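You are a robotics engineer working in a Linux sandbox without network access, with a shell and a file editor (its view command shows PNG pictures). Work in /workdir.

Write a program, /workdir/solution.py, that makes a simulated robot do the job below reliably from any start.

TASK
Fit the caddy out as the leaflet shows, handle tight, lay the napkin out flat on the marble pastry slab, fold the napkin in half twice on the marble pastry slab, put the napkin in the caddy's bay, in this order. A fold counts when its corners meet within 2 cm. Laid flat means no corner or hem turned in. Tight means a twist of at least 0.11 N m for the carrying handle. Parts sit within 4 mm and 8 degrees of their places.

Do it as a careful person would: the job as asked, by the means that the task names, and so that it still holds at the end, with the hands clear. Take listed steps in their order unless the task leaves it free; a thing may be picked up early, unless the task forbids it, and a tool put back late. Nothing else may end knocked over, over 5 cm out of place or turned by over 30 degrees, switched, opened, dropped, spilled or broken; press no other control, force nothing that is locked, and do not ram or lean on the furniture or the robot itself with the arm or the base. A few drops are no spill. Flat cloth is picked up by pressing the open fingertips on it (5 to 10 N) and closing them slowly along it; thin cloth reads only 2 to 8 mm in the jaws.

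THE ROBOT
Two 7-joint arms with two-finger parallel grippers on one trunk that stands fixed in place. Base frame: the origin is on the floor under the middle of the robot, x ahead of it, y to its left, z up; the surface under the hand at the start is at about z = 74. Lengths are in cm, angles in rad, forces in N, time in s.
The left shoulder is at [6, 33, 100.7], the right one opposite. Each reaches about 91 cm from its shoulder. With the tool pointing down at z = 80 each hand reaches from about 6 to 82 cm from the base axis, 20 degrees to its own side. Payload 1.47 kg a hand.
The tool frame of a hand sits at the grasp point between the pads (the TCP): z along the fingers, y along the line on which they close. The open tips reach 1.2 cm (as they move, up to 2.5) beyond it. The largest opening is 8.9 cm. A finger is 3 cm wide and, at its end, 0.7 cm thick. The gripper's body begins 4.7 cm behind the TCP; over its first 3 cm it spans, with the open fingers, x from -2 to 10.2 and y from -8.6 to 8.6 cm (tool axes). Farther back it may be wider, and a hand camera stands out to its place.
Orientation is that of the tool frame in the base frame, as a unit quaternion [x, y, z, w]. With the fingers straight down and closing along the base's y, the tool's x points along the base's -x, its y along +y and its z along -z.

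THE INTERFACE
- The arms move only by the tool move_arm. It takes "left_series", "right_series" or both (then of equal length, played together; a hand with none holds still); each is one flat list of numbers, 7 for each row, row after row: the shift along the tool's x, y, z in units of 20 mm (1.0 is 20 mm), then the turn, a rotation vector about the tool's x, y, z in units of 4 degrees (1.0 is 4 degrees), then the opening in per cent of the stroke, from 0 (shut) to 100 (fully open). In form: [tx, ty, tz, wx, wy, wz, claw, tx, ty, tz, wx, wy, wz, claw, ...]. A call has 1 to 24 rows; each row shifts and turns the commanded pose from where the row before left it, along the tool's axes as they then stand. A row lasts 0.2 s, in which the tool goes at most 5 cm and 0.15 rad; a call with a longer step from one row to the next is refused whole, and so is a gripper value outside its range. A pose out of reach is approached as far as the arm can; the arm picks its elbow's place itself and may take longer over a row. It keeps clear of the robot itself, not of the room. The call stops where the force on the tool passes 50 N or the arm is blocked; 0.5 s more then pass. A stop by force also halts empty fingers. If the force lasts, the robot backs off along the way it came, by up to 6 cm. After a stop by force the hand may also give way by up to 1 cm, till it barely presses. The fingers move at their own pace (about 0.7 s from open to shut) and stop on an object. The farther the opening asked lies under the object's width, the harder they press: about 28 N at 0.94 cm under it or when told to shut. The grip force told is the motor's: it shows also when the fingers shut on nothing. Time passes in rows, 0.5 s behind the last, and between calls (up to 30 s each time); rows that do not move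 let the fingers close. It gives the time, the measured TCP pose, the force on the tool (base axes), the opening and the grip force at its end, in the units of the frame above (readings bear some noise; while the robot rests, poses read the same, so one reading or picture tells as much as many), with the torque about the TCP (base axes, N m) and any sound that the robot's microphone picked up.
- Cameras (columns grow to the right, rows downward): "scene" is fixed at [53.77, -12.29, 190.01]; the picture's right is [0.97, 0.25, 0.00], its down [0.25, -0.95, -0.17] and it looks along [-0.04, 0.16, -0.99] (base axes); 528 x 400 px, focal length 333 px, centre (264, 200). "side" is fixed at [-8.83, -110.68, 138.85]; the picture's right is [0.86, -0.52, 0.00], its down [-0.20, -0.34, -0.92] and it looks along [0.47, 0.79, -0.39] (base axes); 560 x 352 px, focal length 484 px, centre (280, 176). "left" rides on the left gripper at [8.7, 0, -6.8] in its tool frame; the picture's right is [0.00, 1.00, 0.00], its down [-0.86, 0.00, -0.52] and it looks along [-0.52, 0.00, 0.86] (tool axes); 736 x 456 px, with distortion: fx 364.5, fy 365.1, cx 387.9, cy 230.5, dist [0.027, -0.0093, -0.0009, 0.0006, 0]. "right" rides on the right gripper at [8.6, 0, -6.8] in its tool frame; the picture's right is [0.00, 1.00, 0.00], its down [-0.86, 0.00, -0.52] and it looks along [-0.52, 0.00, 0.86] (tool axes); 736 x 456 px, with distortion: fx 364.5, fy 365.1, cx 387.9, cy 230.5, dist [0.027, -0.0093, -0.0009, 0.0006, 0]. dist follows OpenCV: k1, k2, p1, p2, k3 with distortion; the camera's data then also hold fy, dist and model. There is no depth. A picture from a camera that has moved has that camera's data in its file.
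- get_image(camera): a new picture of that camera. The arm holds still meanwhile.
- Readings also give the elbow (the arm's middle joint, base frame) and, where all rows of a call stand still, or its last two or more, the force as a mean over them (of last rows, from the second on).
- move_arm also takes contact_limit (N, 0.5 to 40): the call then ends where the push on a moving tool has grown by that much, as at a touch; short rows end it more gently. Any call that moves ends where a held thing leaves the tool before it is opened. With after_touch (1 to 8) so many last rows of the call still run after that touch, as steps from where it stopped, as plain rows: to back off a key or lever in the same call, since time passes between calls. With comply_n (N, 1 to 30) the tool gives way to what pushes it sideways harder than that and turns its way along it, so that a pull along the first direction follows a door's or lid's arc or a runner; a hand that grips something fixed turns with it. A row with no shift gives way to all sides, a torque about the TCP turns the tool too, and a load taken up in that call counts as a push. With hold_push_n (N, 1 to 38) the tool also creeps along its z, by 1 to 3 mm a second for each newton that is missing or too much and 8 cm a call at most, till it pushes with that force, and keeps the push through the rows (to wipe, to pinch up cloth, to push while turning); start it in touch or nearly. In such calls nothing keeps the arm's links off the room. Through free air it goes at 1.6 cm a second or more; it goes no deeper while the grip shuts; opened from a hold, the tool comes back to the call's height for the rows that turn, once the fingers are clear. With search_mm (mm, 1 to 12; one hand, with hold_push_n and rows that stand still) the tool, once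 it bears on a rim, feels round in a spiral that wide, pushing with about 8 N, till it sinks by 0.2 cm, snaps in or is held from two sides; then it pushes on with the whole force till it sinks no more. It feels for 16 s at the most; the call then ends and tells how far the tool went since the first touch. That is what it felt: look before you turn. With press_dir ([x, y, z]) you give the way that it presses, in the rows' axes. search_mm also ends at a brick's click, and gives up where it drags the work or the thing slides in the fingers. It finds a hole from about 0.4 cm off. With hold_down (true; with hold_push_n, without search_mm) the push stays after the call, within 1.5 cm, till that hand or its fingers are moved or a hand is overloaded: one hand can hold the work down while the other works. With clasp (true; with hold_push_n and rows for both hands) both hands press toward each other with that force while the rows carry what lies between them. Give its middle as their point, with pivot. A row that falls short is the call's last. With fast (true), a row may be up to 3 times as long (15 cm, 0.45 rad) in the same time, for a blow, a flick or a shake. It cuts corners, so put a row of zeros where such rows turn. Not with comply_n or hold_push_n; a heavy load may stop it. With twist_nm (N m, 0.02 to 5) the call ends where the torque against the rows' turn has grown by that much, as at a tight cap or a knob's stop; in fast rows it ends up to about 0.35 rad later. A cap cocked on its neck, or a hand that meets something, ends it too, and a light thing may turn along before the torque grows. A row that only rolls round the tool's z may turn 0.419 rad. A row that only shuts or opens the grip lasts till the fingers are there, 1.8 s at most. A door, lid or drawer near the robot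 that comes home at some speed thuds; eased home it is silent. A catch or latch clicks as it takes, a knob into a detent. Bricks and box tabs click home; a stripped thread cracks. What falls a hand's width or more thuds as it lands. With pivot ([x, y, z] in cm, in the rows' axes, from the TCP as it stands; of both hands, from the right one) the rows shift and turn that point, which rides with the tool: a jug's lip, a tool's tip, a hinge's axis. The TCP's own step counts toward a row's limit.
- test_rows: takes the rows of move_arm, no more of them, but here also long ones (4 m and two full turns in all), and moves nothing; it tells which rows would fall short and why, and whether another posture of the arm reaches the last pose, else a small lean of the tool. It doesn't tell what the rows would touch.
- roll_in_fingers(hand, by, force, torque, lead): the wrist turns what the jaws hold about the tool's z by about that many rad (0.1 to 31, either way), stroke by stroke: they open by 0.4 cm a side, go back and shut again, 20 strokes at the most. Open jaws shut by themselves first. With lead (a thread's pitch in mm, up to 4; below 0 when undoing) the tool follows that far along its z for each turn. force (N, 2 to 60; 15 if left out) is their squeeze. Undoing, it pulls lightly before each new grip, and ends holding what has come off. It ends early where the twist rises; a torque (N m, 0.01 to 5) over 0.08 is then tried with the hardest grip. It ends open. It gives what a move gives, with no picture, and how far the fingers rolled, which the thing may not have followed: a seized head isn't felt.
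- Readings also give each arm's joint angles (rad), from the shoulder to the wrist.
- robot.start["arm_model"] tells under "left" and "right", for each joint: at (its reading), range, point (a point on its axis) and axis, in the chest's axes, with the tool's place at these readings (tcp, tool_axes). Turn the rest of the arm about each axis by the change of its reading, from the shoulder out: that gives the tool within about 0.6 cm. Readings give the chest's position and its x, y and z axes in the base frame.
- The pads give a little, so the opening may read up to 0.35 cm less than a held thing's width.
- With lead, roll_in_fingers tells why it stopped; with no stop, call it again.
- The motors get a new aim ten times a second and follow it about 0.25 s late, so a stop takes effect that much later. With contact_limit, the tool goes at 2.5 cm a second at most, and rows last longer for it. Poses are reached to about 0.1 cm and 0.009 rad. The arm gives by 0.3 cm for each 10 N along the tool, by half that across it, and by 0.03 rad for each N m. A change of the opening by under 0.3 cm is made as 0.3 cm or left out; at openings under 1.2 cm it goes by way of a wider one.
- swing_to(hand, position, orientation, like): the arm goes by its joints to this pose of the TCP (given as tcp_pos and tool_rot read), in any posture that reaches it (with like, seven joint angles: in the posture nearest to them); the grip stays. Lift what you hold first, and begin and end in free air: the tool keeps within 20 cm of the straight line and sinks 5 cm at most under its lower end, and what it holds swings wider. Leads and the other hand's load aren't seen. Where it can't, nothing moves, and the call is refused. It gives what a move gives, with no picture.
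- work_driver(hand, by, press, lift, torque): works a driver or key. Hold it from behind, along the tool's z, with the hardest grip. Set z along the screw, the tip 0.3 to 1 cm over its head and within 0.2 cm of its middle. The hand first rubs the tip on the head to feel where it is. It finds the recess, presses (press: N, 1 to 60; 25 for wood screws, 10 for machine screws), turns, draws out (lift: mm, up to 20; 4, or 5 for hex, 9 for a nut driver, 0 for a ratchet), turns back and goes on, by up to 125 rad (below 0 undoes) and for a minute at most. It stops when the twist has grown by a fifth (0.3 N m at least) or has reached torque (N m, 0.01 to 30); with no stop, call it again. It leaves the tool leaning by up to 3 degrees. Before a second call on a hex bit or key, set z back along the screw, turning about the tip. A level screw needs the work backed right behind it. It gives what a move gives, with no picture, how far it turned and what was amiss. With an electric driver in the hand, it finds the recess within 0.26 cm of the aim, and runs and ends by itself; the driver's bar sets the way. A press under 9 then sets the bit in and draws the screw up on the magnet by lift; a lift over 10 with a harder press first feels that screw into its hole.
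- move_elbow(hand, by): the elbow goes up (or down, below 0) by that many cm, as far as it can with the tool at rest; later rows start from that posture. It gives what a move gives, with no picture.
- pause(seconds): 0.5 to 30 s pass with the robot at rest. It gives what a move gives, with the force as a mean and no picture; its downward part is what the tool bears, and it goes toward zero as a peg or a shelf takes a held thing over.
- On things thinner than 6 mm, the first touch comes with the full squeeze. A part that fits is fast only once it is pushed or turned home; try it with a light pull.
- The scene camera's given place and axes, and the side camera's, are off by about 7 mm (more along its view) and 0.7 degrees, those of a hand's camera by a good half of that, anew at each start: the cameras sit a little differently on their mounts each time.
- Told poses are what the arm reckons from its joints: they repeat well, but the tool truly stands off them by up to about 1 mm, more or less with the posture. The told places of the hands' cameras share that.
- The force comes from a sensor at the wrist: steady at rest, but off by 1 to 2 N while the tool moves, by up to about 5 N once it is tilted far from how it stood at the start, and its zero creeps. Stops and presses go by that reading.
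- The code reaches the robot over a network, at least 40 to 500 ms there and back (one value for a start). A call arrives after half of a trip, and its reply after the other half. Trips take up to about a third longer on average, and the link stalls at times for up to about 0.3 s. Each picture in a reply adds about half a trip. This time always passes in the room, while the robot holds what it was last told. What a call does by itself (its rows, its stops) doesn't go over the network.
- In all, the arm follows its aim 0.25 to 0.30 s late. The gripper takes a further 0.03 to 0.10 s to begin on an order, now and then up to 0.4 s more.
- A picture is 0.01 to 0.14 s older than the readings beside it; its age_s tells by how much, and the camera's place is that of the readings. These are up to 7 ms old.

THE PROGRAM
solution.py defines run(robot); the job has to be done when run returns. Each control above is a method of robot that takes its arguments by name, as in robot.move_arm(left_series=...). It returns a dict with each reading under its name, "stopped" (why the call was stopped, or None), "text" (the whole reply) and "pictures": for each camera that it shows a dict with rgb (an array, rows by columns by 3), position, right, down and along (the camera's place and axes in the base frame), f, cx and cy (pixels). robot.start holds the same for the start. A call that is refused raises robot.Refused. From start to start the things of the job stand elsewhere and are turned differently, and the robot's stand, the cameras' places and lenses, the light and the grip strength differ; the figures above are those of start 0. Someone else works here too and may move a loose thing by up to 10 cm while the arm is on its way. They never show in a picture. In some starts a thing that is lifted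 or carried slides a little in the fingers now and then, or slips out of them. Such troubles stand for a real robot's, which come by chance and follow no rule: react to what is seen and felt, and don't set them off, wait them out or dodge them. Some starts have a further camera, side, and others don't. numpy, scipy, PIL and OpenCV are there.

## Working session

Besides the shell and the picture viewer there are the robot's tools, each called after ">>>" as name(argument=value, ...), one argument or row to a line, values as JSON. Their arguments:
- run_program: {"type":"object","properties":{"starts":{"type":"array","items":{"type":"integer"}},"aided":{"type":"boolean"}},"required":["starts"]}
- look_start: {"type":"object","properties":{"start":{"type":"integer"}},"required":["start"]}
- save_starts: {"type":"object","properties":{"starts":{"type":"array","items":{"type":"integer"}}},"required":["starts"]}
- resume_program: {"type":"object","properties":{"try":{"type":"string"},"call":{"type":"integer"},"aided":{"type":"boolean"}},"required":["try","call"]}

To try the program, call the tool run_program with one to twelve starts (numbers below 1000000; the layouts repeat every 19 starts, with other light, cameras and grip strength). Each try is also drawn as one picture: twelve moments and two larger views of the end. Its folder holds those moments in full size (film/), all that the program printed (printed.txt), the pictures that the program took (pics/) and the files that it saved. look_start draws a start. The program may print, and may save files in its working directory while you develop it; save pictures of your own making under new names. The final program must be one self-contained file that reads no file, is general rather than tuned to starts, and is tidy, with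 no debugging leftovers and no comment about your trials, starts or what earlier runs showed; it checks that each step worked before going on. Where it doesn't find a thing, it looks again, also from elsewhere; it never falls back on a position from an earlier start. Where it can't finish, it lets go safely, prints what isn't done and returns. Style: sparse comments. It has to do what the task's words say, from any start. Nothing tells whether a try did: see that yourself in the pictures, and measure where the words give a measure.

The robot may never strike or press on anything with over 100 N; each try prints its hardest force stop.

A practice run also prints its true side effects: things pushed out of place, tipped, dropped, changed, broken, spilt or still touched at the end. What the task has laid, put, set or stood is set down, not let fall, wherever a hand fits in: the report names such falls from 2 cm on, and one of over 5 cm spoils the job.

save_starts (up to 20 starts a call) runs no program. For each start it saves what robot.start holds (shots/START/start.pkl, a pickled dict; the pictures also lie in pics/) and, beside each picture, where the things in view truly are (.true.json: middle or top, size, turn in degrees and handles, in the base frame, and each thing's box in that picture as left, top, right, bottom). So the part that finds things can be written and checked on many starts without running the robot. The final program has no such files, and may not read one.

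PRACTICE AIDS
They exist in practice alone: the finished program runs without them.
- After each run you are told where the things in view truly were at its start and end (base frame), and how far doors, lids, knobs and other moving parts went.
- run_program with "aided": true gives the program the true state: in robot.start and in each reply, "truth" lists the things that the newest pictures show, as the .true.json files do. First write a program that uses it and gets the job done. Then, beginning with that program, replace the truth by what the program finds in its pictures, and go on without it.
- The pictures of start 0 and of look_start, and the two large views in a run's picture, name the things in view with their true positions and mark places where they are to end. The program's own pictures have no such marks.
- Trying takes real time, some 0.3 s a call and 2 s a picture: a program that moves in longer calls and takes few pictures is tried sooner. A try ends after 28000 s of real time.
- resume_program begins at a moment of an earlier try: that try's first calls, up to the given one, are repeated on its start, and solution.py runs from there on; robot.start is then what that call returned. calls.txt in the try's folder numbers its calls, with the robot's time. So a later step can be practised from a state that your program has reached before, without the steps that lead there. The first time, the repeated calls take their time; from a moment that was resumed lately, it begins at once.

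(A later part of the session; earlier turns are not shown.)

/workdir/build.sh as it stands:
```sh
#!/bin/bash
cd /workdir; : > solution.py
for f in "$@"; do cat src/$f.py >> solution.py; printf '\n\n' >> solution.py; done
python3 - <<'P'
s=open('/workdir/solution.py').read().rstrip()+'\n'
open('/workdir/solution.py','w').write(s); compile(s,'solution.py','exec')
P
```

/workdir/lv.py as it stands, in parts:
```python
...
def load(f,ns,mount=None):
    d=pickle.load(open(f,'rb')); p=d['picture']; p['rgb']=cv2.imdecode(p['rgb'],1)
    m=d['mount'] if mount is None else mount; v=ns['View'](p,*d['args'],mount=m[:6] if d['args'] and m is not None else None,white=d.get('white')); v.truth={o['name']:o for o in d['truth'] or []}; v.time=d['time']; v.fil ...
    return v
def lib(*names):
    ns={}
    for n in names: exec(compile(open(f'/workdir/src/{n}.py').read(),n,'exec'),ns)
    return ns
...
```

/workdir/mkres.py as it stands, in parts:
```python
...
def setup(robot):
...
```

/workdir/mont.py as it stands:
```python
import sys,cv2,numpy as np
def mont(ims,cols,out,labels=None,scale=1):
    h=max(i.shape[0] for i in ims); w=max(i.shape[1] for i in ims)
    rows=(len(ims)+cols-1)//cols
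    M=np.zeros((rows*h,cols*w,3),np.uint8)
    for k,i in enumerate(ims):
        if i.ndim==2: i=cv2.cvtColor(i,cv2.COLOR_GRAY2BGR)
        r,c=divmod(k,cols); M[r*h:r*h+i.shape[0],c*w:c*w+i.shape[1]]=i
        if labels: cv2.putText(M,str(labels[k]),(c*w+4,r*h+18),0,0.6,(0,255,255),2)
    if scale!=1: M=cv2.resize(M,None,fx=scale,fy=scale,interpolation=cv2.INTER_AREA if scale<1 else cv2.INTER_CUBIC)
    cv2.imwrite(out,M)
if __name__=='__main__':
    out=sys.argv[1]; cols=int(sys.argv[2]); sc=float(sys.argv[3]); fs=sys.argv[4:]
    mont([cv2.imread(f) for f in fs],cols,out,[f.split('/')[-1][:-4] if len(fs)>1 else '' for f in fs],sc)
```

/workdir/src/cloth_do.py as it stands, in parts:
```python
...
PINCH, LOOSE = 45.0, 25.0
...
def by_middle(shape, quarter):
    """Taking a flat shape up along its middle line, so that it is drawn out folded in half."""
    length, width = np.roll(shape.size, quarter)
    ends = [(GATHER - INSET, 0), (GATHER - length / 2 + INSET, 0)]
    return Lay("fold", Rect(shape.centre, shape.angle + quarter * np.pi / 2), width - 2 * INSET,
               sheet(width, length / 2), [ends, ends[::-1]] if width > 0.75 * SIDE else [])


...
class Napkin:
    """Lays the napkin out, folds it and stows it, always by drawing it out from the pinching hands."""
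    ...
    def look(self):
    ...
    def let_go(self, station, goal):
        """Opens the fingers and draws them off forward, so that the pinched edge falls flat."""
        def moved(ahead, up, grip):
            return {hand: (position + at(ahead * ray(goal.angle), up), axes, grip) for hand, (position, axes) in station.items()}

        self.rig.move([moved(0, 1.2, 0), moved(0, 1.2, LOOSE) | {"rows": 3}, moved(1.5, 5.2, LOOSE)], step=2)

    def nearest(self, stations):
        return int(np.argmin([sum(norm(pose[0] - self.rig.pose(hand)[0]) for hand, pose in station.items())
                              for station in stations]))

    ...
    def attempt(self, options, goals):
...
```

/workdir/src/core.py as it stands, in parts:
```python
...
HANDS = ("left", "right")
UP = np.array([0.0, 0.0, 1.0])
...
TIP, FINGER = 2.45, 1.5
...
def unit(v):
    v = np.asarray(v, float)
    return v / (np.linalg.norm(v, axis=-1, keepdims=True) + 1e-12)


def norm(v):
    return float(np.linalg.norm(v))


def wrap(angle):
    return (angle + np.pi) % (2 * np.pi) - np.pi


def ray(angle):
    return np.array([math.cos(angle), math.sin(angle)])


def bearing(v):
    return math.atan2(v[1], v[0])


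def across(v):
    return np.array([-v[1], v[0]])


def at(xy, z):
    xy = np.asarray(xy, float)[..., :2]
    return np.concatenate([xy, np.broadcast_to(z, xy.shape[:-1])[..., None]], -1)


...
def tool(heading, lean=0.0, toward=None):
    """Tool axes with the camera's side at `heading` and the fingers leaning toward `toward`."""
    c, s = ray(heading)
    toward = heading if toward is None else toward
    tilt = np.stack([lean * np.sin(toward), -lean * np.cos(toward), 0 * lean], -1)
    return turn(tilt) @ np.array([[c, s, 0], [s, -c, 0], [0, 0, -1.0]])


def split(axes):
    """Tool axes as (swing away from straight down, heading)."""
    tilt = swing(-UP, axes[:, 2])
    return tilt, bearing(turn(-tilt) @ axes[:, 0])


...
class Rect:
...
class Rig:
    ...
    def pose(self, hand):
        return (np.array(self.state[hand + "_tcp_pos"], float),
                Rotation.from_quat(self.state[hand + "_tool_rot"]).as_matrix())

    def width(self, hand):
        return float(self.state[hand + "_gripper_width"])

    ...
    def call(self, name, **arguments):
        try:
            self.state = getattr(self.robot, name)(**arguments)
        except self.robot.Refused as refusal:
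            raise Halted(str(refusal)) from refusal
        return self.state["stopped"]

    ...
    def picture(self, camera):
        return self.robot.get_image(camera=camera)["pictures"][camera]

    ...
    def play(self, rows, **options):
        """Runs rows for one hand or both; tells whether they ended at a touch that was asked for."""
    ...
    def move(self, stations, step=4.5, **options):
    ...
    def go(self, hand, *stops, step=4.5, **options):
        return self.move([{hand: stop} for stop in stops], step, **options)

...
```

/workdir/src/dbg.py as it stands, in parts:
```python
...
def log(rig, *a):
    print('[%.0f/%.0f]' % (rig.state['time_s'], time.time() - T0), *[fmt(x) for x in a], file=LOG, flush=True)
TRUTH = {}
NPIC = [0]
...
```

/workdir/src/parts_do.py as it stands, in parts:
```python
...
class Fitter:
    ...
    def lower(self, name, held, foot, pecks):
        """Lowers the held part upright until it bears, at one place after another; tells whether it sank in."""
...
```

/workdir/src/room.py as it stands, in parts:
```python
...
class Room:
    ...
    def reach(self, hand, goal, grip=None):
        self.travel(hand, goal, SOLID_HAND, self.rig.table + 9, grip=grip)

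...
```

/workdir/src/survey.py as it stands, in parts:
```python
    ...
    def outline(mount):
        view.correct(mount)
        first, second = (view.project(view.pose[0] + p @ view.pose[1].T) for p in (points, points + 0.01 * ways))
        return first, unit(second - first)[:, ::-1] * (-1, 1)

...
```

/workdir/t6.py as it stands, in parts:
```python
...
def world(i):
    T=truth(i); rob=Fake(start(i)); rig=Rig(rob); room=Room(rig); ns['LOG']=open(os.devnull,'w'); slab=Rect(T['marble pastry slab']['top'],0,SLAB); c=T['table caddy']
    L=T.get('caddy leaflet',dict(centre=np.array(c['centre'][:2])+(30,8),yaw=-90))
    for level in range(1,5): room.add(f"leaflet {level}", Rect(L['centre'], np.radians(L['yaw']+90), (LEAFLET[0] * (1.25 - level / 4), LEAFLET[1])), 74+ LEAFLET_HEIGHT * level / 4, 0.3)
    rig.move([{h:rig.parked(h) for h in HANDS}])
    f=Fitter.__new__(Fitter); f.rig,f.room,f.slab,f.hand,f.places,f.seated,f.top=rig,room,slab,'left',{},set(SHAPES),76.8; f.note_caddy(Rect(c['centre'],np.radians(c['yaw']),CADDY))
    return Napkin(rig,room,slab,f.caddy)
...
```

View /tmp/a.png

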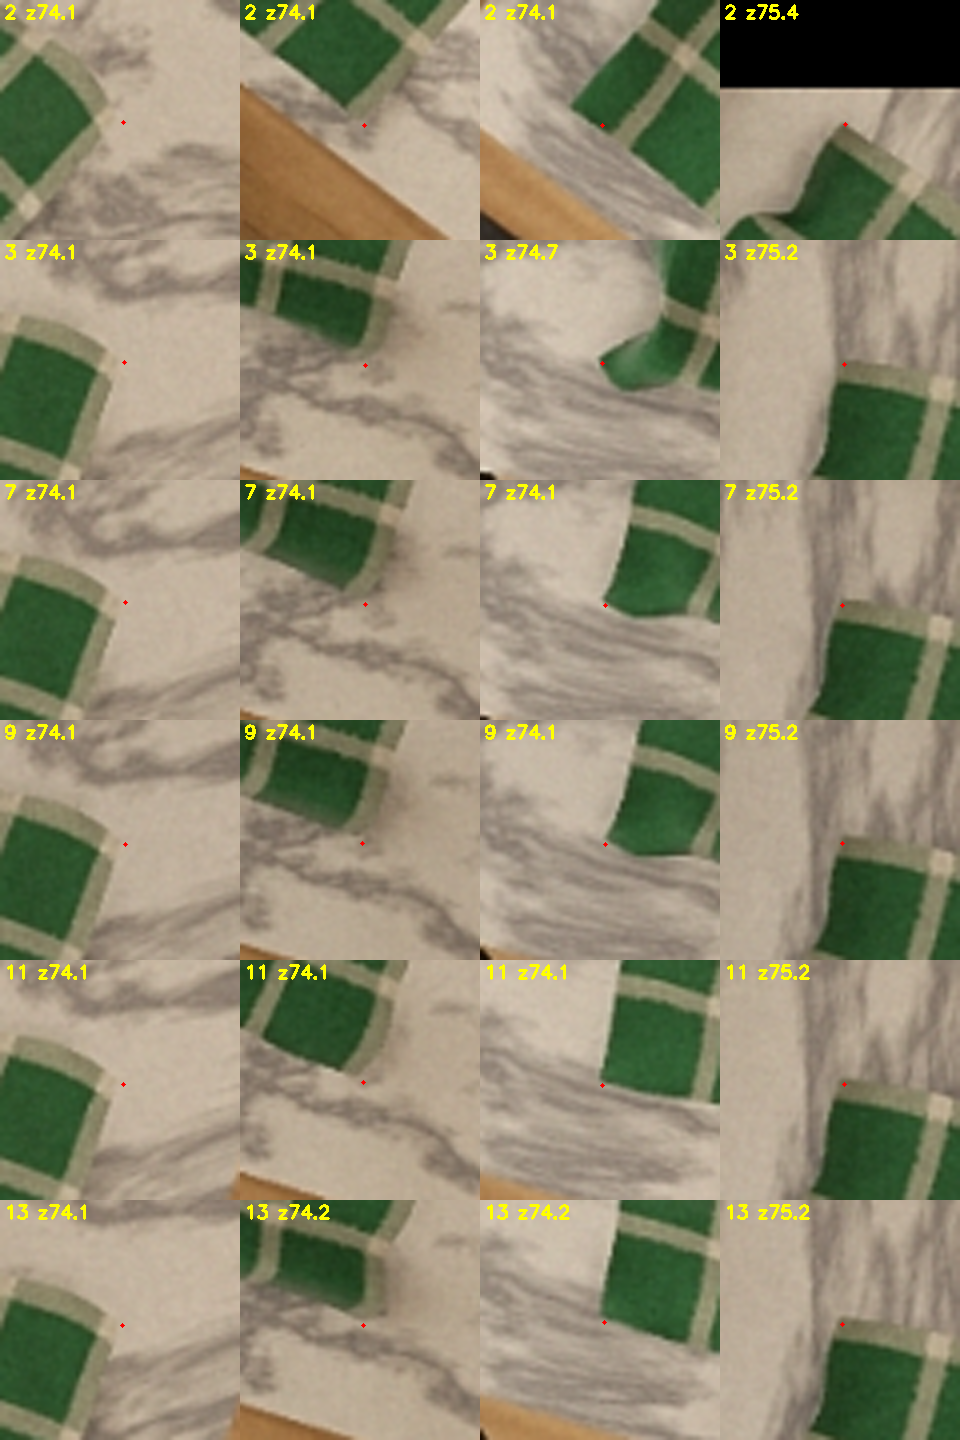

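```bash
cd /workdir
tail -22 runs/012_start57/log.txt | cut -c1-300; sed -n 130,152p runs/012_start57/calls.txt | cut -c1-150; ls runs/012_start57/pics | tail -5; grep -l test_rows src/*.py *.py; cat t6.py
```

```text
[309/689] hang [0.2, 0.16]
[314/709] laid [0.2, 0.16] [0.01, 0.12]
[314/709] release A
[331/735] LOOK 16 open 0.98 top 75.7 gaps [30.6, 32.0, 32.4, 32.8, 45.1, 45.3] area 1.0 size [32.87, 33.07] sides [32.52, 31.88, 32.51, 31.63] flaws [1.04, 0.96] cut 0 hems [[32, [1.0, 1.0]], [33, [1.0, 0.5]], [29, [0.0, 1.0]], [32, [0.5, 0.0]]]
[331/740] LAY fold [44.74, -17.17] 88 29.07 ['left', 'right'] to [1.61, 9.0] 75 cpu 4.82
[360/792] pinch left [0.21, -0.24, 0.39] 0.2 [-0.05, 0.22, 7.26] right [0.1, 0.02, 0.42] 0.2 [0.3, -0.51, 7.18]
[365/813] hang [0.2, 0.2]
[368/830] laid [0.2, 0.2] [0.37, 0.12]
[368/830] release A
[384/866] LOOK 17 open 0.52 top 74.9 gaps [0.5, 0.7, 32.4, 32.8, 33.1, 33.5] area 0.51 size [16.56, 33.6] sides [33.32, 15.61, 33.17, 16.55] flaws [0.65, 0.72] cut 0 hems [[17, [1.0, 1.0]], [34, [1.0, 0.5]], [34, [1.0, 1.0]], [16, [0.5, 1.0]]]
[384/872] LAY fold [49.4, -16.67] 165 12.56 ['right', 'left'] to [-16.4, 7.0] 180 cpu 6.36
[413/952] pinch right [0.09, 0.03, 0.49] 0.24 [-0.56, -0.49, 6.95] left [0.22, -0.34, 0.4] 0.28 [1.57, 0.0, 6.96]
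[418/987] hang [0.2, 0.28]
[421/1014] laid [0.24, 0.28] [0.24, 0.24]
[421/1014] release A
[436/1044] LOOK 18 open 0.28 top 77.2 gaps [0.3, 4.1, 4.4, 4.8, 5.9, 6.1] area 0.29 size [18.75, 16.96] sides [16.5, 16.31, 17.37, 16.53] flaws [2.36, 2.65] cut 0 hems [[17, [1.0, 1.0]], [17, [1.0, 0.5]], [10, [0.0, 1.0]], [3, [0.5, 0.0]]]
[436/1044] LAY stow [32.83, -12.4] 185 12.96 ['right', 'left'] to [-7.56, 38.81] 187 cpu 0.12
[456/1103] pinch right [0.22, 0.17, 0.34] 0.88 [0.81, 0.21, 7.2] left [0.21, -0.17, 0.48] 0.44 [1.29, 0.43, 7.22]
[465/1154] hang [0.44, 0.36]
[468/1177] laid [0.44, 0.4] [0.12, 0.24]
[468/1177] release A
[480/1208] LOOK 19 open 0.29 top 79.3 gaps [0.4, 2.1, 8.5, 8.8, 10.2, 10.5] area 0.26 size [17.97, 15.77] sides [14.59, 21.2, 12.86, 14.51] flaws [3.39, 4.29] cut 0 hems [[14, [0.0, 1.0]], [5, [1.0, 0.0]], [13, [0.5, 0.0]], [8, [0.0, 0.5]]]
130 371.3 s move_arm
131 372.7 s move_arm
132 376.5 s move_arm
133 380.1 s move_arm
134 383.3 s move_arm
135 384.5 s pause
136 384.7 s get_image
137 396.4 s move_arm
138 401.1 s move_arm
139 403.0 s move_arm
140 404.6 s move_arm
141 413.0 s move_arm
142 416.1 s move_arm
143 417.9 s pause
144 421.1 s move_arm
145 422.1 s move_arm
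146 424.1 s move_arm
147 425.6 s move_arm
148 430.2 s move_arm
149 434.6 s move_arm
150 435.9 s pause
151 436.1 s get_image
152 439.9 s move_arm
172_right.png
189_right.json
189_right.png
207_right.json
207_right.png
src/exp6.py
"""dry run of flat -> fold -> fold -> stow for layouts"""
import sys,os,time; from tr import *; from fake import Fake
src=open('solution.py').read(); os.chdir('/tmp'); ns={}; exec(compile(src,'solution.py','exec'),ns); globals().update(ns); os.chdir('/workdir')
def world(i):
    T=truth(i); rob=Fake(start(i)); rig=Rig(rob); room=Room(rig); ns['LOG']=open(os.devnull,'w'); slab=Rect(T['marble pastry slab']['top'],0,SLAB); c=T['table caddy']
    L=T.get('caddy leaflet',dict(centre=np.array(c['centre'][:2])+(30,8),yaw=-90))
    for level in range(1,5): room.add(f"leaflet {level}", Rect(L['centre'], np.radians(L['yaw']+90), (LEAFLET[0] * (1.25 - level / 4), LEAFLET[1])), 74+ LEAFLET_HEIGHT * level / 4, 0.3)
    rig.move([{h:rig.parked(h) for h in HANDS}])
    f=Fitter.__new__(Fitter); f.rig,f.room,f.slab,f.hand,f.places,f.seated,f.top=rig,room,slab,'left',{},set(SHAPES),76.8; f.note_caddy(Rect(c['centre'],np.radians(c['yaw']),CADDY))
    return Napkin(rig,room,slab,f.caddy)
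if __name__=='__main__':
  for i in map(int,sys.argv[1:]):
    nap=world(i); slab=nap.slab; out=[]; t0=time.time()
    def do(options,goals):
        plan=nap.choose(options,goals)[1:]
        if not plan: out.append('NONE'); return None
        lay,goal,st=plan; nap.draw(*plan)
        m=min(nap.room.margins(h,np.array([s[h][0] for s in st[1]+st[2]]),np.array([s[h][1] for s in st[1]+st[2]]),finger_shape(0)).min() for h in st[0])
        out.append('%s %d>%d m%.1f l%.2f'%(lay.kind,np.degrees(wrap(lay.frame.angle)),np.degrees(wrap(goal.angle)),m,max(norm(split(st[0][h][1])[0]) for h in st[0])))
        return Rect(goal.world(lay.outline.mean(0)),goal.angle,np.ptp(lay.outline,axis=0))
    c=slab.centre+(-3,3); q=Rect(c,0.1,(33,33)).corners(); hs=[Hem(a,b) for a,b in zip(q,np.roll(q,-1,0))]
    sh=do([(0,by_hem(h)) for h in hs],nap.on_slab)
    if sh: sh=do([(0,by_middle(sh,k)) for k in range(4)],nap.on_slab)
    wish=None
    if sh: sh=do([(0,by_middle(sh,k)) for k in (1,3)],lambda l:nap.on_slab(l,nap.stowing))
    if sh: sh=do([(0,by_spine(sh,0))],nap.in_bay)
    print(i,'caddy',round(np.degrees(nap.caddy.angle)),'wish',wish and round(np.degrees(wrap(wish))),' | '.join(out),'cpu%.1f'%(time.time()-t0),flush=True)
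```

```bash
cd /workdir && cat > src/exp9.py <<'E'
def run(robot):
    try:
        rig, room, slab, fitter = setup(robot)
        nap = Napkin(rig, room, slab, fitter.caddy); nap.centre = slab.centre
        cloth = nap.look(); s = cloth.shape
        k = int(np.argmin(s.size)); out = s.axes[k] * np.sign(s.axes[k] @ ray(np.radians(255))); along = across(out)
        for u, inset, opening, force, rows in TESTS:
            p = s.centre + u * along + (s.size[k] / 2 - inset) * out
            axes = tool(bearing(-out)); pos = at(p, rig.table + TIP)
            if rig.pose('right')[0][2] > 90: room.reach('right', (pos + 3 * UP, axes), opening)
            else: rig.go('right', (pos + 4 * UP, axes, opening))
            rig.move([{'right': (pos + 0.4 * UP, axes, opening)}], step=1.0, contact_limit=4)
            for grips in ([opening] * 4, [*np.linspace(opening, 0, rows), 0, 0]):
                rig.play({'right': [[0] * 6 + [g] for g in grips]}, hold_push_n=force)
            w = [rig.width('right')]; z = rig.pose('right')[0][2] - pos[2]
            rig.go('right', (pos + 2.5 * UP, axes, 0)); w.append(rig.width('right'))
            if u == 0: rig.look('left') if 0 else None
            rig.go('right', (pos + 1.0 * UP, axes, 0), (None, None, 45), (None, None, 45), (None, None, 45), (pos + 5 * UP, axes, 45))
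            log(rig, (u, inset, opening, force, rows), w, z)
        nap.look()
        r = robot.test_rows(right_series=[0, 0, 10, 0, 0, 0, 100, 0, 30, 0, 0, 0, 0, 100], left_series=[0, 0, 0, 0, 0, 0, 100, 0, 0, 0, 0, 0, 0, 100]); log(rig, {k: v for k, v in r.items()})
        r = robot.test_rows(right_series=[0, 0, 1, 0, 0, 0, 100]); log(rig, {k: v for k, v in r.items()})
    except Exception:
        print(traceback.format_exc(), file=LOG, flush=True)
TESTS = [(-12.5, 2, 45, 7, 7), (-6, 2, 45, 10, 7), (0, 2, 45, 10, 18), (6, 1, 45, 7, 7), (12.5, 2, 65, 7, 12),
         (12.5, 8, 45, 7, 7), (6, 8, 45, 15, 7), (0, 8, 45, 5, 18), (-6, 8, 45, 7, 18), (-12.5, 8, 65, 10, 12)]
E
./build.sh core survey room parts_see parts_do cloth_see cloth_do dbg dbgc res exp9
```

```text
(no output)
```

>>> resume_program(
  try="012_start57",
  call=136,
  aided=true,
)

```text
start 57: the program ran to its end; ended at 535 s after 56 calls; force stops 0; side effects: supper napkin is still touched; picture: runs/014_start57/film.png
truly, at the start (base frame, cm): table caddy middle [49.7, 17.4, 75.9], turned -173.0 degrees; salt shaker middle [47.1, 45.4, 78.3], turned 26.0 degrees; pepper shaker middle [29.7, 27.0, 78.3], turned -6.0 degrees; toothpick holder middle [54.3, 36.6, 78.1], turned -55.0 degrees; mustard pot middle [40.3, 42.1, 77.1], turned 21.0 degrees; mustard pot lid middle [48.0, 36.5, 76.3], turned -90.0 degrees; carrying handle middle [54.0, 42.7, 81.1], turned -90.0 degrees; napkin middle [59.7, -26.4, 75.8], its own corners [[60.0, -35.2, 74.1], [51.9, -27.5, 74.2], [65.6, -15.0, 74.1], [74.9, -27.7, 74.1]], 31% lying open; marble pastry slab top [49.5, -19.5, 74.0], turned 90.0 degrees; caddy's bay top [49.3, 20.3, 75.6], turned -173.0 degrees; small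 maple board middle [43.5, 25.5, 74.5], turned -90.0 degrees; handle block middle [54.0, 42.7, 75.8], turned -90.0 degrees; caddy leaflet middle [80.1, 14.1, 87.3], turned -89.0 degrees
truly, at the end (base frame, cm): table caddy middle [49.7, 17.4, 75.9], turned -173.0 degrees; salt shaker middle [47.1, 45.4, 78.3], turned 26.0 degrees; pepper shaker middle [29.7, 27.0, 78.3], turned -6.0 degrees; toothpick holder middle [54.3, 36.6, 78.1], turned -55.0 degrees; mustard pot middle [40.3, 42.1, 77.1], turned 21.0 degrees; mustard pot lid middle [48.0, 36.5, 76.3], turned -90.0 degrees; carrying handle middle [54.0, 42.7, 81.1], turned -90.0 degrees; napkin middle [50.8, -19.5, 74.5], its own corners [[61.5, -32.2, 74.1], [36.6, -18.8, 74.2], [33.3, -21.2, 74.7], [64.8, -29.8, 74.1]], 44% lying open; marble pastry slab top [49.5, -19.5, 74.0], turned 90.0 degrees; caddy's bay top [49.4, 20.3, 75.6], turned -173.0 degrees; handle block middle [54.0, 42.7, 75.8], turned -90.0 degrees; small maple board middle [43.5, 25.5, 74.5], turned -90.0 degrees
```

```bash
cd /workdir && cat runs/014_start57/log.txt | cut -c1-900
```

```text
[389/120] LOOK 1 open 0.52 top 74.9 gaps [0.5, 0.7, 32.4, 32.8, 33.1, 33.5] z [74.1, 74.4, 74.2, 74.1] err [2.31, 8.04] area 0.52 size [16.58, 33.65] sides [33.35, 15.73, 33.17, 16.55] flaws [0.74, 0.8] cut 0 hems [[17, [1.0, 1.0]], [34, [1.0, 1.0]], [34, [1.0, 0.5]], [16, [0.5, 1.0]]]
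[404/157] [-12.5, 2, 45, 7, 7] [0.16, 0.16] 0.17
[423/225] [-6, 2, 45, 10, 7] [0.32, 0.28] 0.19
[436/273] [0, 2, 45, 10, 18] [0.2, 0.2] 0.15
[452/316] [6, 1, 45, 7, 7] [0.2, 0.2] 0.15
[470/376] [12.5, 2, 65, 7, 12] [0.6, 0.24] 0.16
[488/424] [12.5, 8, 45, 7, 7] [0.8, 0.2] 0.18
[506/503] [6, 8, 45, 15, 7] [0.68, 0.2] 0.16
[525/567] [0, 8, 45, 5, 18] [0.2, 0.2] 0.14
[534/593]   ! stopped in row 17 (right hand): the held thing left the tool; the commanded pose is now the measured one
Traceback (most recent call last):
  File "solution.py", line 1985, in run
    rig.play({'right': [[0] * 6 + [g] for g in grips]}, hold_push_n=force)
    ~~~~~~~~^^^^^^^^^^^^^^^^^^^^^^^^^^^^^^^^^^^^^^^^^^^^^^^^^^^^^^^^^^^^^^
  File "solution.py", line 385, in play
    raise Slipped(stopped)
<run_path>.Slipped: stopped in row 17 (right hand): the held thing left the tool; the commanded pose is now the measured one
```

```bash
cd /workdir && cat > src/exp9.py <<'E'
def run(robot):
    try:
        rig, room, slab, fitter = setup(robot)
        nap = Napkin(rig, room, slab, fitter.caddy); nap.centre = slab.centre
        r = robot.test_rows(right_series=[0, 0, 10, 0, 0, 0, 100, 0, 30, 0, 0, 0, 0, 100], left_series=[0, 0, 0, 0, 0, 0, 100, 0, 0, 0, 0, 0, 0, 100]); log(rig, {k: v for k, v in r.items()})
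        r = robot.test_rows(right_series=[0, 0, 1, 0, 0, 0, 100]); log(rig, {k: v for k, v in r.items()})
        cloth = nap.look(); s = cloth.shape
        k = int(np.argmin(s.size)); out = s.axes[k] * np.sign(s.axes[k] @ ray(np.radians(255))); along = across(out)
        for u, inset, mode, opening, force, rows in TESTS:
            p = s.centre + u * along + (s.size[k] / 2 - inset) * out
            axes = tool(bearing(-out) - mode * np.pi / 2); pos = at(p, rig.table + TIP)
            if rig.pose('right')[0][2] > 90: room.reach('right', (pos + 3 * UP, axes), opening)
            else: rig.go('right', (pos + 4 * UP, axes, opening))
            rig.move([{'right': (pos + 0.4 * UP, axes, opening)}], step=1.0, contact_limit=4)
            try:
                for grips in ([opening] * 4, [*np.linspace(opening, 0, rows), 0, 0]):
                    rig.play({'right': [[0] * 6 + [g] for g in grips]}, hold_push_n=force)
                w = [rig.width('right')]
                rig.go('right', (pos + 2.5 * UP, axes, 0)); w.append(rig.width('right'))
                rig.picture('right'); zs = np.array(TRUTH['napkin']['own_corners'])[:, 2]
                log(rig, (u, inset, mode, opening, force, rows), w, zs)
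            except Slipped: pass
            rig.go('right', (pos + 1.5 * UP, axes, 0), (None, None, 45), (None, None, 45), (None, None, 45), (pos + 5 * UP, axes, 45))
        nap.look()
    except Exception:
        print(traceback.format_exc(), file=LOG, flush=True)
TESTS = [(15.3, 2, 0, 45, 7, 7), (-15.3, 2, 0, 45, 7, 7), (-8, 1.3, 1, 45, 7, 7), (0, 0.5, 1, 45, 7, 7), (8, 2, 1, 60, 7, 7),
         (15.3, 9, 0, 45, 7, 7), (-14.8, 9, 0, 60, 7, 7)]
E
./build.sh core survey room parts_see parts_do cloth_see cloth_do dbg dbgc res exp9
```

```text
(no output)
```

>>> resume_program(
  try="012_start57",
  call=136,
  aided=true,
)

```text
start 57: the program ran to its end; ended at 510 s after 59 calls; force stops 0; side effects: none; picture: runs/015_start57/film.png
truly, at the start (base frame, cm): table caddy middle [49.7, 17.4, 75.9], turned -173.0 degrees; salt shaker middle [47.1, 45.4, 78.3], turned 26.0 degrees; pepper shaker middle [29.7, 27.0, 78.3], turned -6.0 degrees; toothpick holder middle [54.3, 36.6, 78.1], turned -55.0 degrees; mustard pot middle [40.3, 42.1, 77.1], turned 21.0 degrees; mustard pot lid middle [48.0, 36.5, 76.3], turned -90.0 degrees; carrying handle middle [54.0, 42.7, 81.1], turned -90.0 degrees; napkin middle [59.7, -26.4, 75.8], its own corners [[60.0, -35.2, 74.1], [51.9, -27.5, 74.2], [65.6, -15.0, 74.1], [74.9, -27.7, 74.1]], 31% lying open; marble pastry slab top [49.5, -19.5, 74.0], turned 90.0 degrees; caddy's bay top [49.3, 20.3, 75.6], turned -173.0 degrees; small maple board middle [43.5, 25.5, 74.5], turned -90.0 degrees; handle block middle [54.0, 42.7, 75.8], turned -90.0 degrees; caddy leaflet middle [80.1, 14.1, 87.3], turned -89.0 degrees
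truly, at the end (base frame, cm): table caddy middle [49.7, 17.4, 75.9], turned -173.0 degrees; salt shaker middle [47.1, 45.4, 78.3], turned 26.0 degrees; pepper shaker middle [29.7, 27.0, 78.3], turned -6.0 degrees; toothpick holder middle [54.3, 36.6, 78.1], turned -55.0 degrees; mustard pot middle [40.3, 42.1, 77.1], turned 21.0 degrees; mustard pot lid middle [48.0, 36.5, 76.3], turned -90.0 degrees; carrying handle middle [54.0, 42.7, 81.1], turned -90.0 degrees; napkin middle [47.6, -19.0, 74.3], its own corners [[60.7, -31.6, 74.6], [29.4, -21.9, 74.1], [30.1, -22.2, 74.1], [61.9, -28.9, 74.1]], 48% lying open; marble pastry slab top [49.5, -19.5, 74.0], turned 90.0 degrees; caddy's bay top [49.4, 20.3, 75.6], turned -173.0 degrees; handle block middle [54.0, 42.7, 75.8], turned -90.0 degrees; small maple board middle [43.5, 25.5, 74.5], turned -90.0 degrees
```

```bash
cd /workdir && cat runs/015_start57/log.txt | cut -c1-1500; cat > /tmp/m.py <<'E'
import sys; sys.path.insert(0,'/workdir')
from lv import *
ns=lib('core')
ims=[];L=[]
for f in sorted(glob.glob('runs/015_start57/view*')):
    v=load(f,ns); ims.append(v.rgb[100:,150:620,::-1].copy()); L.append(f[-13:-10])
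mont(ims,3,'/tmp/a.png',L)
E
python /tmp/m.py
```

```text
[385/4] {'stopped': None, 'text': 'right hand would fall short: row 2 (row 2: the arm is stretched; short by 2.9 cm and 0.0 rad; no clear posture reaches the last pose from here; it does with the tool turned by [-0.175, -0.471, -0.157] rad about the base axes)', 'right hand would fall short': 'row 2 (row 2: the arm is stretched; short by 2.9 cm and 0.0 rad; no clear posture reaches the last pose from here; it does with the tool turned by [-0.175, -0.471, -0.157] rad about the base axes)', 'truth': [{'centre': [49.7, 17.4, 75.9], 'yaw': -173.0, 'tilt': 0, 'foot_top_z': [75.0, 76.8]}, {'centre': [47.1, 45.4, 78.3], 'yaw': 26.0, 'tilt': 0, 'foot_top_z': [75.0, 81.6]}, {'centre': [29.7, 27.0, 78.3], 'yaw': -6.0, 'tilt': 0, 'foot_top_z': [75.0, 81.6]}, {'centre': [54.3, 36.6, 78.1], 'yaw': -55.0, 'tilt': 0, 'foot_top_z': [75.0, 81.2]}, {'centre': [40.3, 42.1, 77.1], 'yaw': 21.0, 'tilt': 0, 'foot_top_z': [75.0, 79.2]}, {'centre': [48.0, 36.5, 76.3], 'yaw': -90.0, 'tilt': 0, 'foot_top_z': [75.0, 77.7]}, {'centre': [54.0, 42.7, 81.1], 'yaw': -90.0, 'tilt': 0, 'foot_top_z': [75.8, 86.4]}, {'centre': [49.3, -17.2, 74.1], 'corners': [[30.9, -20.4, 74.2], [63.3, -29.0, 74.1], [67.8, -13.0, 74.1], [35.4, -4.4, 74.3]], 'top_z': 74.9, 'own_corners': [[63.3, -29.0, 74.1], [31.5, -20.8, 74.4], [30.9, -20.4, 74.2], [62.9, -28.7, 74.1]], 'lies_open': 0.52}, {'top': [49.5, -19.5, 74.0], 'yaw': 90.0}, {'top': [49.4, 20.3, 75.6], 'yaw': -173.0}, {'centre': [54.0, 42.7, 75.8], 'yaw': -90.0, 'tilt':
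[385/5] {'stopped': None, 'text': 'every row is in reach', 'every row is in reach': '', 'truth': [{'centre': [49.7, 17.4, 75.9], 'yaw': -173.0, 'tilt': 0, 'foot_top_z': [75.0, 76.8]}, {'centre': [47.1, 45.4, 78.3], 'yaw': 26.0, 'tilt': 0, 'foot_top_z': [75.0, 81.6]}, {'centre': [29.7, 27.0, 78.3], 'yaw': -6.0, 'tilt': 0, 'foot_top_z': [75.0, 81.6]}, {'centre': [54.3, 36.6, 78.1], 'yaw': -55.0, 'tilt': 0, 'foot_top_z': [75.0, 81.2]}, {'centre': [40.3, 42.1, 77.1], 'yaw': 21.0, 'tilt': 0, 'foot_top_z': [75.0, 79.2]}, {'centre': [48.0, 36.5, 76.3], 'yaw': -90.0, 'tilt': 0, 'foot_top_z': [75.0, 77.7]}, {'centre': [54.0, 42.7, 81.1], 'yaw': -90.0, 'tilt': 0, 'foot_top_z': [75.8, 86.4]}, {'centre': [49.3, -17.2, 74.1], 'corners': [[30.9, -20.4, 74.2], [63.3, -29.0, 74.1], [67.8, -13.0, 74.1], [35.4, -4.4, 74.3]], 'top_z': 74.9, 'own_corners': [[63.3, -29.0, 74.1], [31.5, -20.8, 74.4], [30.9, -20.4, 74.2], [62.9, -28.7, 74.1]], 'lies_open': 0.52}, {'top': [49.5, -19.5, 74.0], 'yaw': 90.0}, {'top': [49.4, 20.3, 75.6], 'yaw': -173.0}, {'centre': [54.0, 42.7, 75.8], 'yaw': -90.0, 'tilt': 0, 'foot_top_z': [75.0, 76.6]}, {'centre': [43.5, 25.5, 74.5], 'yaw': -90.0, 'tilt': 0, 'foot_top_z': [74.0, 75.0]}], 'pictures': {}}
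[390/12] LOOK 1 open 0.52 top 74.9 gaps [0.5, 0.7, 32.4, 32.8, 33.1, 33.5] z [74.1, 74.4, 74.2, 74.1] err [2.3, 8.07] area 0.52 size [16.57, 33.64] sides [33.59, 15.58, 33.17, 16.47] flaws [0.81, 0.77] cut 0 hems [[17, [1.0, 1.0]], [34, [1.0, 1.0]], [34, [1.0, 0.5]], [16, [0.5, 1.0]]]
[402/49] [15.3, 2, 0, 45, 7, 7] [0.2, 0.2] [77.5, 74.3, 74.2, 74.1]
[420/118] [-15.3, 2, 0, 45, 7, 7] [0.0, 0.0] [74.8, 74.2, 74.2, 74.1]
[434/166] [-8, 1.3, 1, 45, 7, 7] [0.2, 0.2] [74.7, 75.3, 74.4, 74.1]
[446/215] [0, 0.5, 1, 45, 7, 7] [0.2, 0.2] [74.2, 74.1, 74.1, 74.1]
[464/283] [8, 2, 1, 60, 7, 7] [0.2, 0.2] [74.4, 74.1, 74.1, 74.1]
[483/344] [15.3, 9, 0, 45, 7, 7] [0.8, 0.2] [74.3, 74.1, 74.1, 74.1]
[501/397] [-14.8, 9, 0, 60, 7, 7] [0.2, 0.2] [74.6, 74.1, 74.2, 74.1]
[509/413] LOOK 9 open 0.48 top 76.4 gaps [0.8, 3.0, 32.0, 32.5, 32.8, 33.2] z [74.6, 74.1, 74.1, 74.1] err [2.15, 7.13] area 0.48 size [16.13, 32.45] sides [32.25, 16.02, 32.43, 13.65] flaws [0.99, 1.29] cut 0 hems [[14, [0.5, 1.0]], [28, [1.0, 0.0]], [33, [1.0, 1.0]], [33, [1.0, 0.5]], [29, [0.0, 1.0]], [17, [1.0, 1.0]]]
```

View /tmp/a.png

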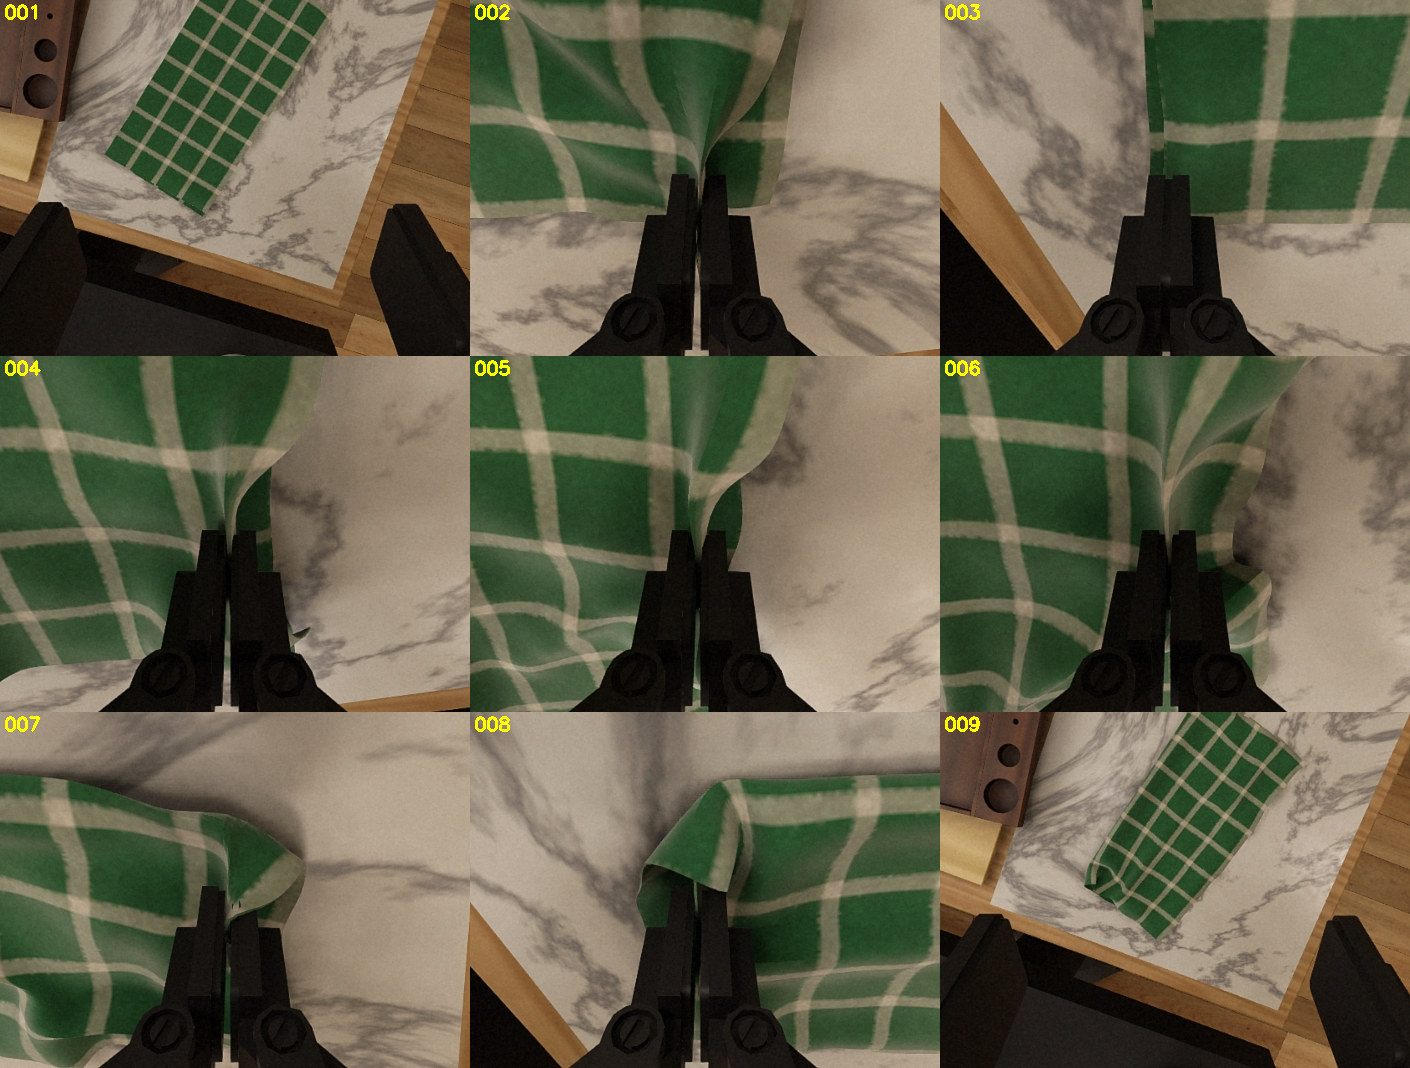

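```bash
cd /workdir
cat > src/exp9.py <<'E'
def snap(rig, tag, cams=('right',)):
    for c in cams: rig.picture(c)
    n = TRUTH['napkin']; q = np.array(n['own_corners'])
    log(rig, tag, NPIC[0], [rig.width(h) for h in HANDS], 'gaps', np.round(sorted(norm(a - b) for a, b in itertools.combinations(q, 2)), 1), q.tolist())
def close(rig, hand, opening):
    for grips in ([opening] * 4, [*np.linspace(opening, 0, 7), 0, 0]):
        rig.play({hand: [[0] * 6 + [g] for g in grips]}, hold_push_n=7)
def pinch(self, station):
    rig = self.rig; A, B = 'left', 'right'; o = V['open']
    for hand in ("right", "left"):
        position, axes = station[hand]
        self.room.reach(hand, (position + 3 * UP, axes), PINCH if hand == A else o)
    (pa, ra), (pb, rb) = station[A], station[B]; way = unit(at(pb - pa, 0))
    rig.move([{A: (pa + 0.4 * UP, ra, PINCH)}], step=1.0, contact_limit=4)
    close(rig, A, PINCH); snap(rig, 'A')
    if V['press']: rig.move([{B: (pb + 0.4 * UP, rb, o)}], step=1.0, contact_limit=2)
    rig.move([{A: (pa + V['h'] * UP + V['shift'] * way, ra)}], step=1.5); snap(rig, 'tent', ('right', 'left'))
    if not V['press']: rig.move([{B: (pb + 0.4 * UP, rb, o)}], step=1.0, contact_limit=4)
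    close(rig, B, o); snap(rig, 'B')
    rig.move([{A: (pa + 6 * UP, ra), B: (pb + 6 * UP, rb)}], step=1.5); snap(rig, 'up', ('right', 'left'))
def draw(self, lay, goal, stations):
    rig, (taken, lift, lower) = self.rig, stations
    pinch(self, taken)
    rig.move(lift[self.nearest(lift):]); rig.call('pause', seconds=1.0); snap(rig, 'hang', ('right', 'left'))
    rig.move(lower); snap(rig, 'laid'); self.centre = goal.world(lay.outline.mean(0))
    self.let_go(lower[-1], goal)
Napkin.draw = draw
def run(robot):
    try:
        rig, room, slab, fitter = setup(robot)
        nap = Napkin(rig, room, slab, fitter.caddy); nap.centre = slab.centre
        cloth = nap.look(); s = cloth.shape
        q = int(np.argmin(abs(wrap(s.angle + np.arange(4) * np.pi / 2 - np.radians(165)))))
        lay = by_middle(s, q); lay.top += 2; lay.run += 2
        nap.attempt([(0, lay)], lambda lay: [(0, Rect(lay.frame.world((10, 0)), lay.frame.angle))])
        nap.look()
    except Exception:
        print(traceback.format_exc(), file=LOG, flush=True)
V = dict(open=60, press=0, h=6, shift=1.0)
E
./build.sh core survey room parts_see parts_do cloth_see cloth_do dbg dbgc res exp9
cat > vm.py <<'E'
"""python vm.py RUN cols scale [ids] : montage of a run's pictures"""
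import sys; from lv import *
ns=lib('core'); d=glob.glob('runs/%s*'%sys.argv[1])[0]; ims=[];L=[]
for f in sorted(glob.glob(d+'/view*')):
    n=int(f.split('view_')[1][:3])
    if len(sys.argv)>4 and str(n) not in sys.argv[4:]: continue
    v=load(f,ns); ims.append(v.rgb[:,:,::-1].copy()); L.append(f.split('view_')[1][:-4])
mont(ims,int(sys.argv[2]),'/tmp/a.png',L,float(sys.argv[3]))
E
```

```text
(no output)
```

>>> resume_program(
  try="012_start57",
  call=136,
  aided=true,
)

```text
start 57: the program ran to its end; ended at 442 s after 31 calls; force stops 0; side effects: none; picture: runs/016_start57/film.png
truly, at the start (base frame, cm): table caddy middle [49.7, 17.4, 75.9], turned -173.0 degrees; salt shaker middle [47.1, 45.4, 78.3], turned 26.0 degrees; pepper shaker middle [29.7, 27.0, 78.3], turned -6.0 degrees; toothpick holder middle [54.3, 36.6, 78.1], turned -55.0 degrees; mustard pot middle [40.3, 42.1, 77.1], turned 21.0 degrees; mustard pot lid middle [48.0, 36.5, 76.3], turned -90.0 degrees; carrying handle middle [54.0, 42.7, 81.1], turned -90.0 degrees; napkin middle [59.7, -26.4, 75.8], its own corners [[60.0, -35.2, 74.1], [51.9, -27.5, 74.2], [65.6, -15.0, 74.1], [74.9, -27.7, 74.1]], 31% lying open; marble pastry slab top [49.5, -19.5, 74.0], turned 90.0 degrees; caddy's bay top [49.3, 20.3, 75.6], turned -173.0 degrees; small maple board middle [43.5, 25.5, 74.5], turned -90.0 degrees; handle block middle [54.0, 42.7, 75.8], turned -90.0 degrees; caddy leaflet middle [80.1, 14.1, 87.3], turned -89.0 degrees
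truly, at the end (base frame, cm): table caddy middle [49.7, 17.4, 75.9], turned -173.0 degrees; salt shaker middle [47.1, 45.4, 78.3], turned 26.0 degrees; pepper shaker middle [29.7, 27.0, 78.3], turned -6.0 degrees; toothpick holder middle [54.3, 36.6, 78.1], turned -55.0 degrees; mustard pot middle [40.3, 42.1, 77.1], turned 21.0 degrees; mustard pot lid middle [48.0, 36.5, 76.3], turned -90.0 degrees; carrying handle middle [54.0, 42.7, 81.1], turned -90.0 degrees; napkin middle [44.8, -16.6, 74.8], its own corners [[49.5, -26.7, 74.1], [45.8, -24.9, 74.1], [52.2, -24.3, 75.0], [49.1, -26.8, 74.1]], 25% lying open; marble pastry slab top [49.5, -19.5, 74.0], turned 90.0 degrees; caddy's bay top [49.4, 20.3, 75.6], turned -173.0 degrees; handle block middle [54.0, 42.7, 75.8], turned -90.0 degrees; small maple board middle [43.5, 25.5, 74.5], turned -90.0 degrees
```

```bash
cd /workdir && cat runs/016_start57/log.txt | cut -c1-300; python vm.py 016 3 0.66 2 3 4 5 6 7 8 9 11
```

```text
[389/9] LOOK 1 open 0.52 top 74.9 gaps [0.5, 0.7, 32.4, 32.8, 33.1, 33.5] z [74.1, 74.4, 74.2, 74.1] err [2.3, 8.07] area 0.52 size [16.56, 33.64] sides [33.35, 15.77, 33.17, 16.59] flaws [0.72, 0.77] cut 0 hems [[17, [1.0, 1.0]], [34, [1.0, 1.0]], [34, [1.0, 0.5]], [16, [0.5, 1.0]]]
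[389/9] LAY fold [49.45, -16.66] 165 12.56 ['right', 'left'] to [-9.71, 5.44] 165 cpu 0.04
[407/57] A 2 [0.28, 5.28] gaps [0.4, 0.6, 32.1, 32.6, 32.7, 33.1] [[63.5, -27.6, 74.1], [32.1, -19.0, 74.3], [31.6, -18.6, 74.3], [63.1, -27.5, 74.1]]
[408/75] tent 4 [0.28, 5.28] gaps [0.4, 0.8, 30.5, 30.9, 31.2, 31.6] [[62.8, -26.0, 74.1], [32.8, -18.7, 74.3], [32.2, -18.2, 74.2], [62.4, -25.9, 74.1]]
[417/128] B 5 [0.28, 1.08] gaps [0.3, 1.1, 26.3, 26.6, 27.3, 27.7] [[60.6, -26.5, 74.1], [34.6, -20.7, 74.2], [33.7, -20.1, 74.2], [60.3, -26.4, 74.1]]
[419/148] up 7 [0.28, 1.0] gaps [0.4, 1.4, 22.4, 22.8, 23.8, 24.2] [[58.1, -27.6, 74.1], [36.1, -21.5, 74.2], [34.9, -20.8, 74.2], [57.7, -27.5, 74.1]]
[424/183] hang 9 [0.28, 1.0] gaps [1.8, 2.1, 2.2, 2.4, 3.6, 3.9] [[61.3, -27.9, 80.6], [60.2, -26.2, 79.9], [59.7, -25.9, 77.6], [59.6, -28.3, 80.3]]
[428/215] laid 10 [0.28, 1.04] gaps [0.4, 3.8, 3.9, 4.1, 4.3, 6.5] [[49.9, -26.6, 74.1], [46.2, -24.9, 74.1], [52.5, -24.0, 75.3], [49.5, -26.8, 74.1]]
[441/240] LOOK 11 open 0.25 top 76.3 gaps [0.4, 3.7, 3.8, 4.1, 4.1, 6.5] z [74.1, 74.1, 75.0, 74.1] err [-4.07, 9.35] area 0.25 size [16.66, 16.34] sides [15.57, 15.04, 16.3, 16.25] flaws [1.34, 0.95] cut 0 hems [[17, [1.0, 0.5]], [15, [0.5, 0.0]], [16, [1.0, 1.0]], [12, [0.0, 1.0]]]
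```

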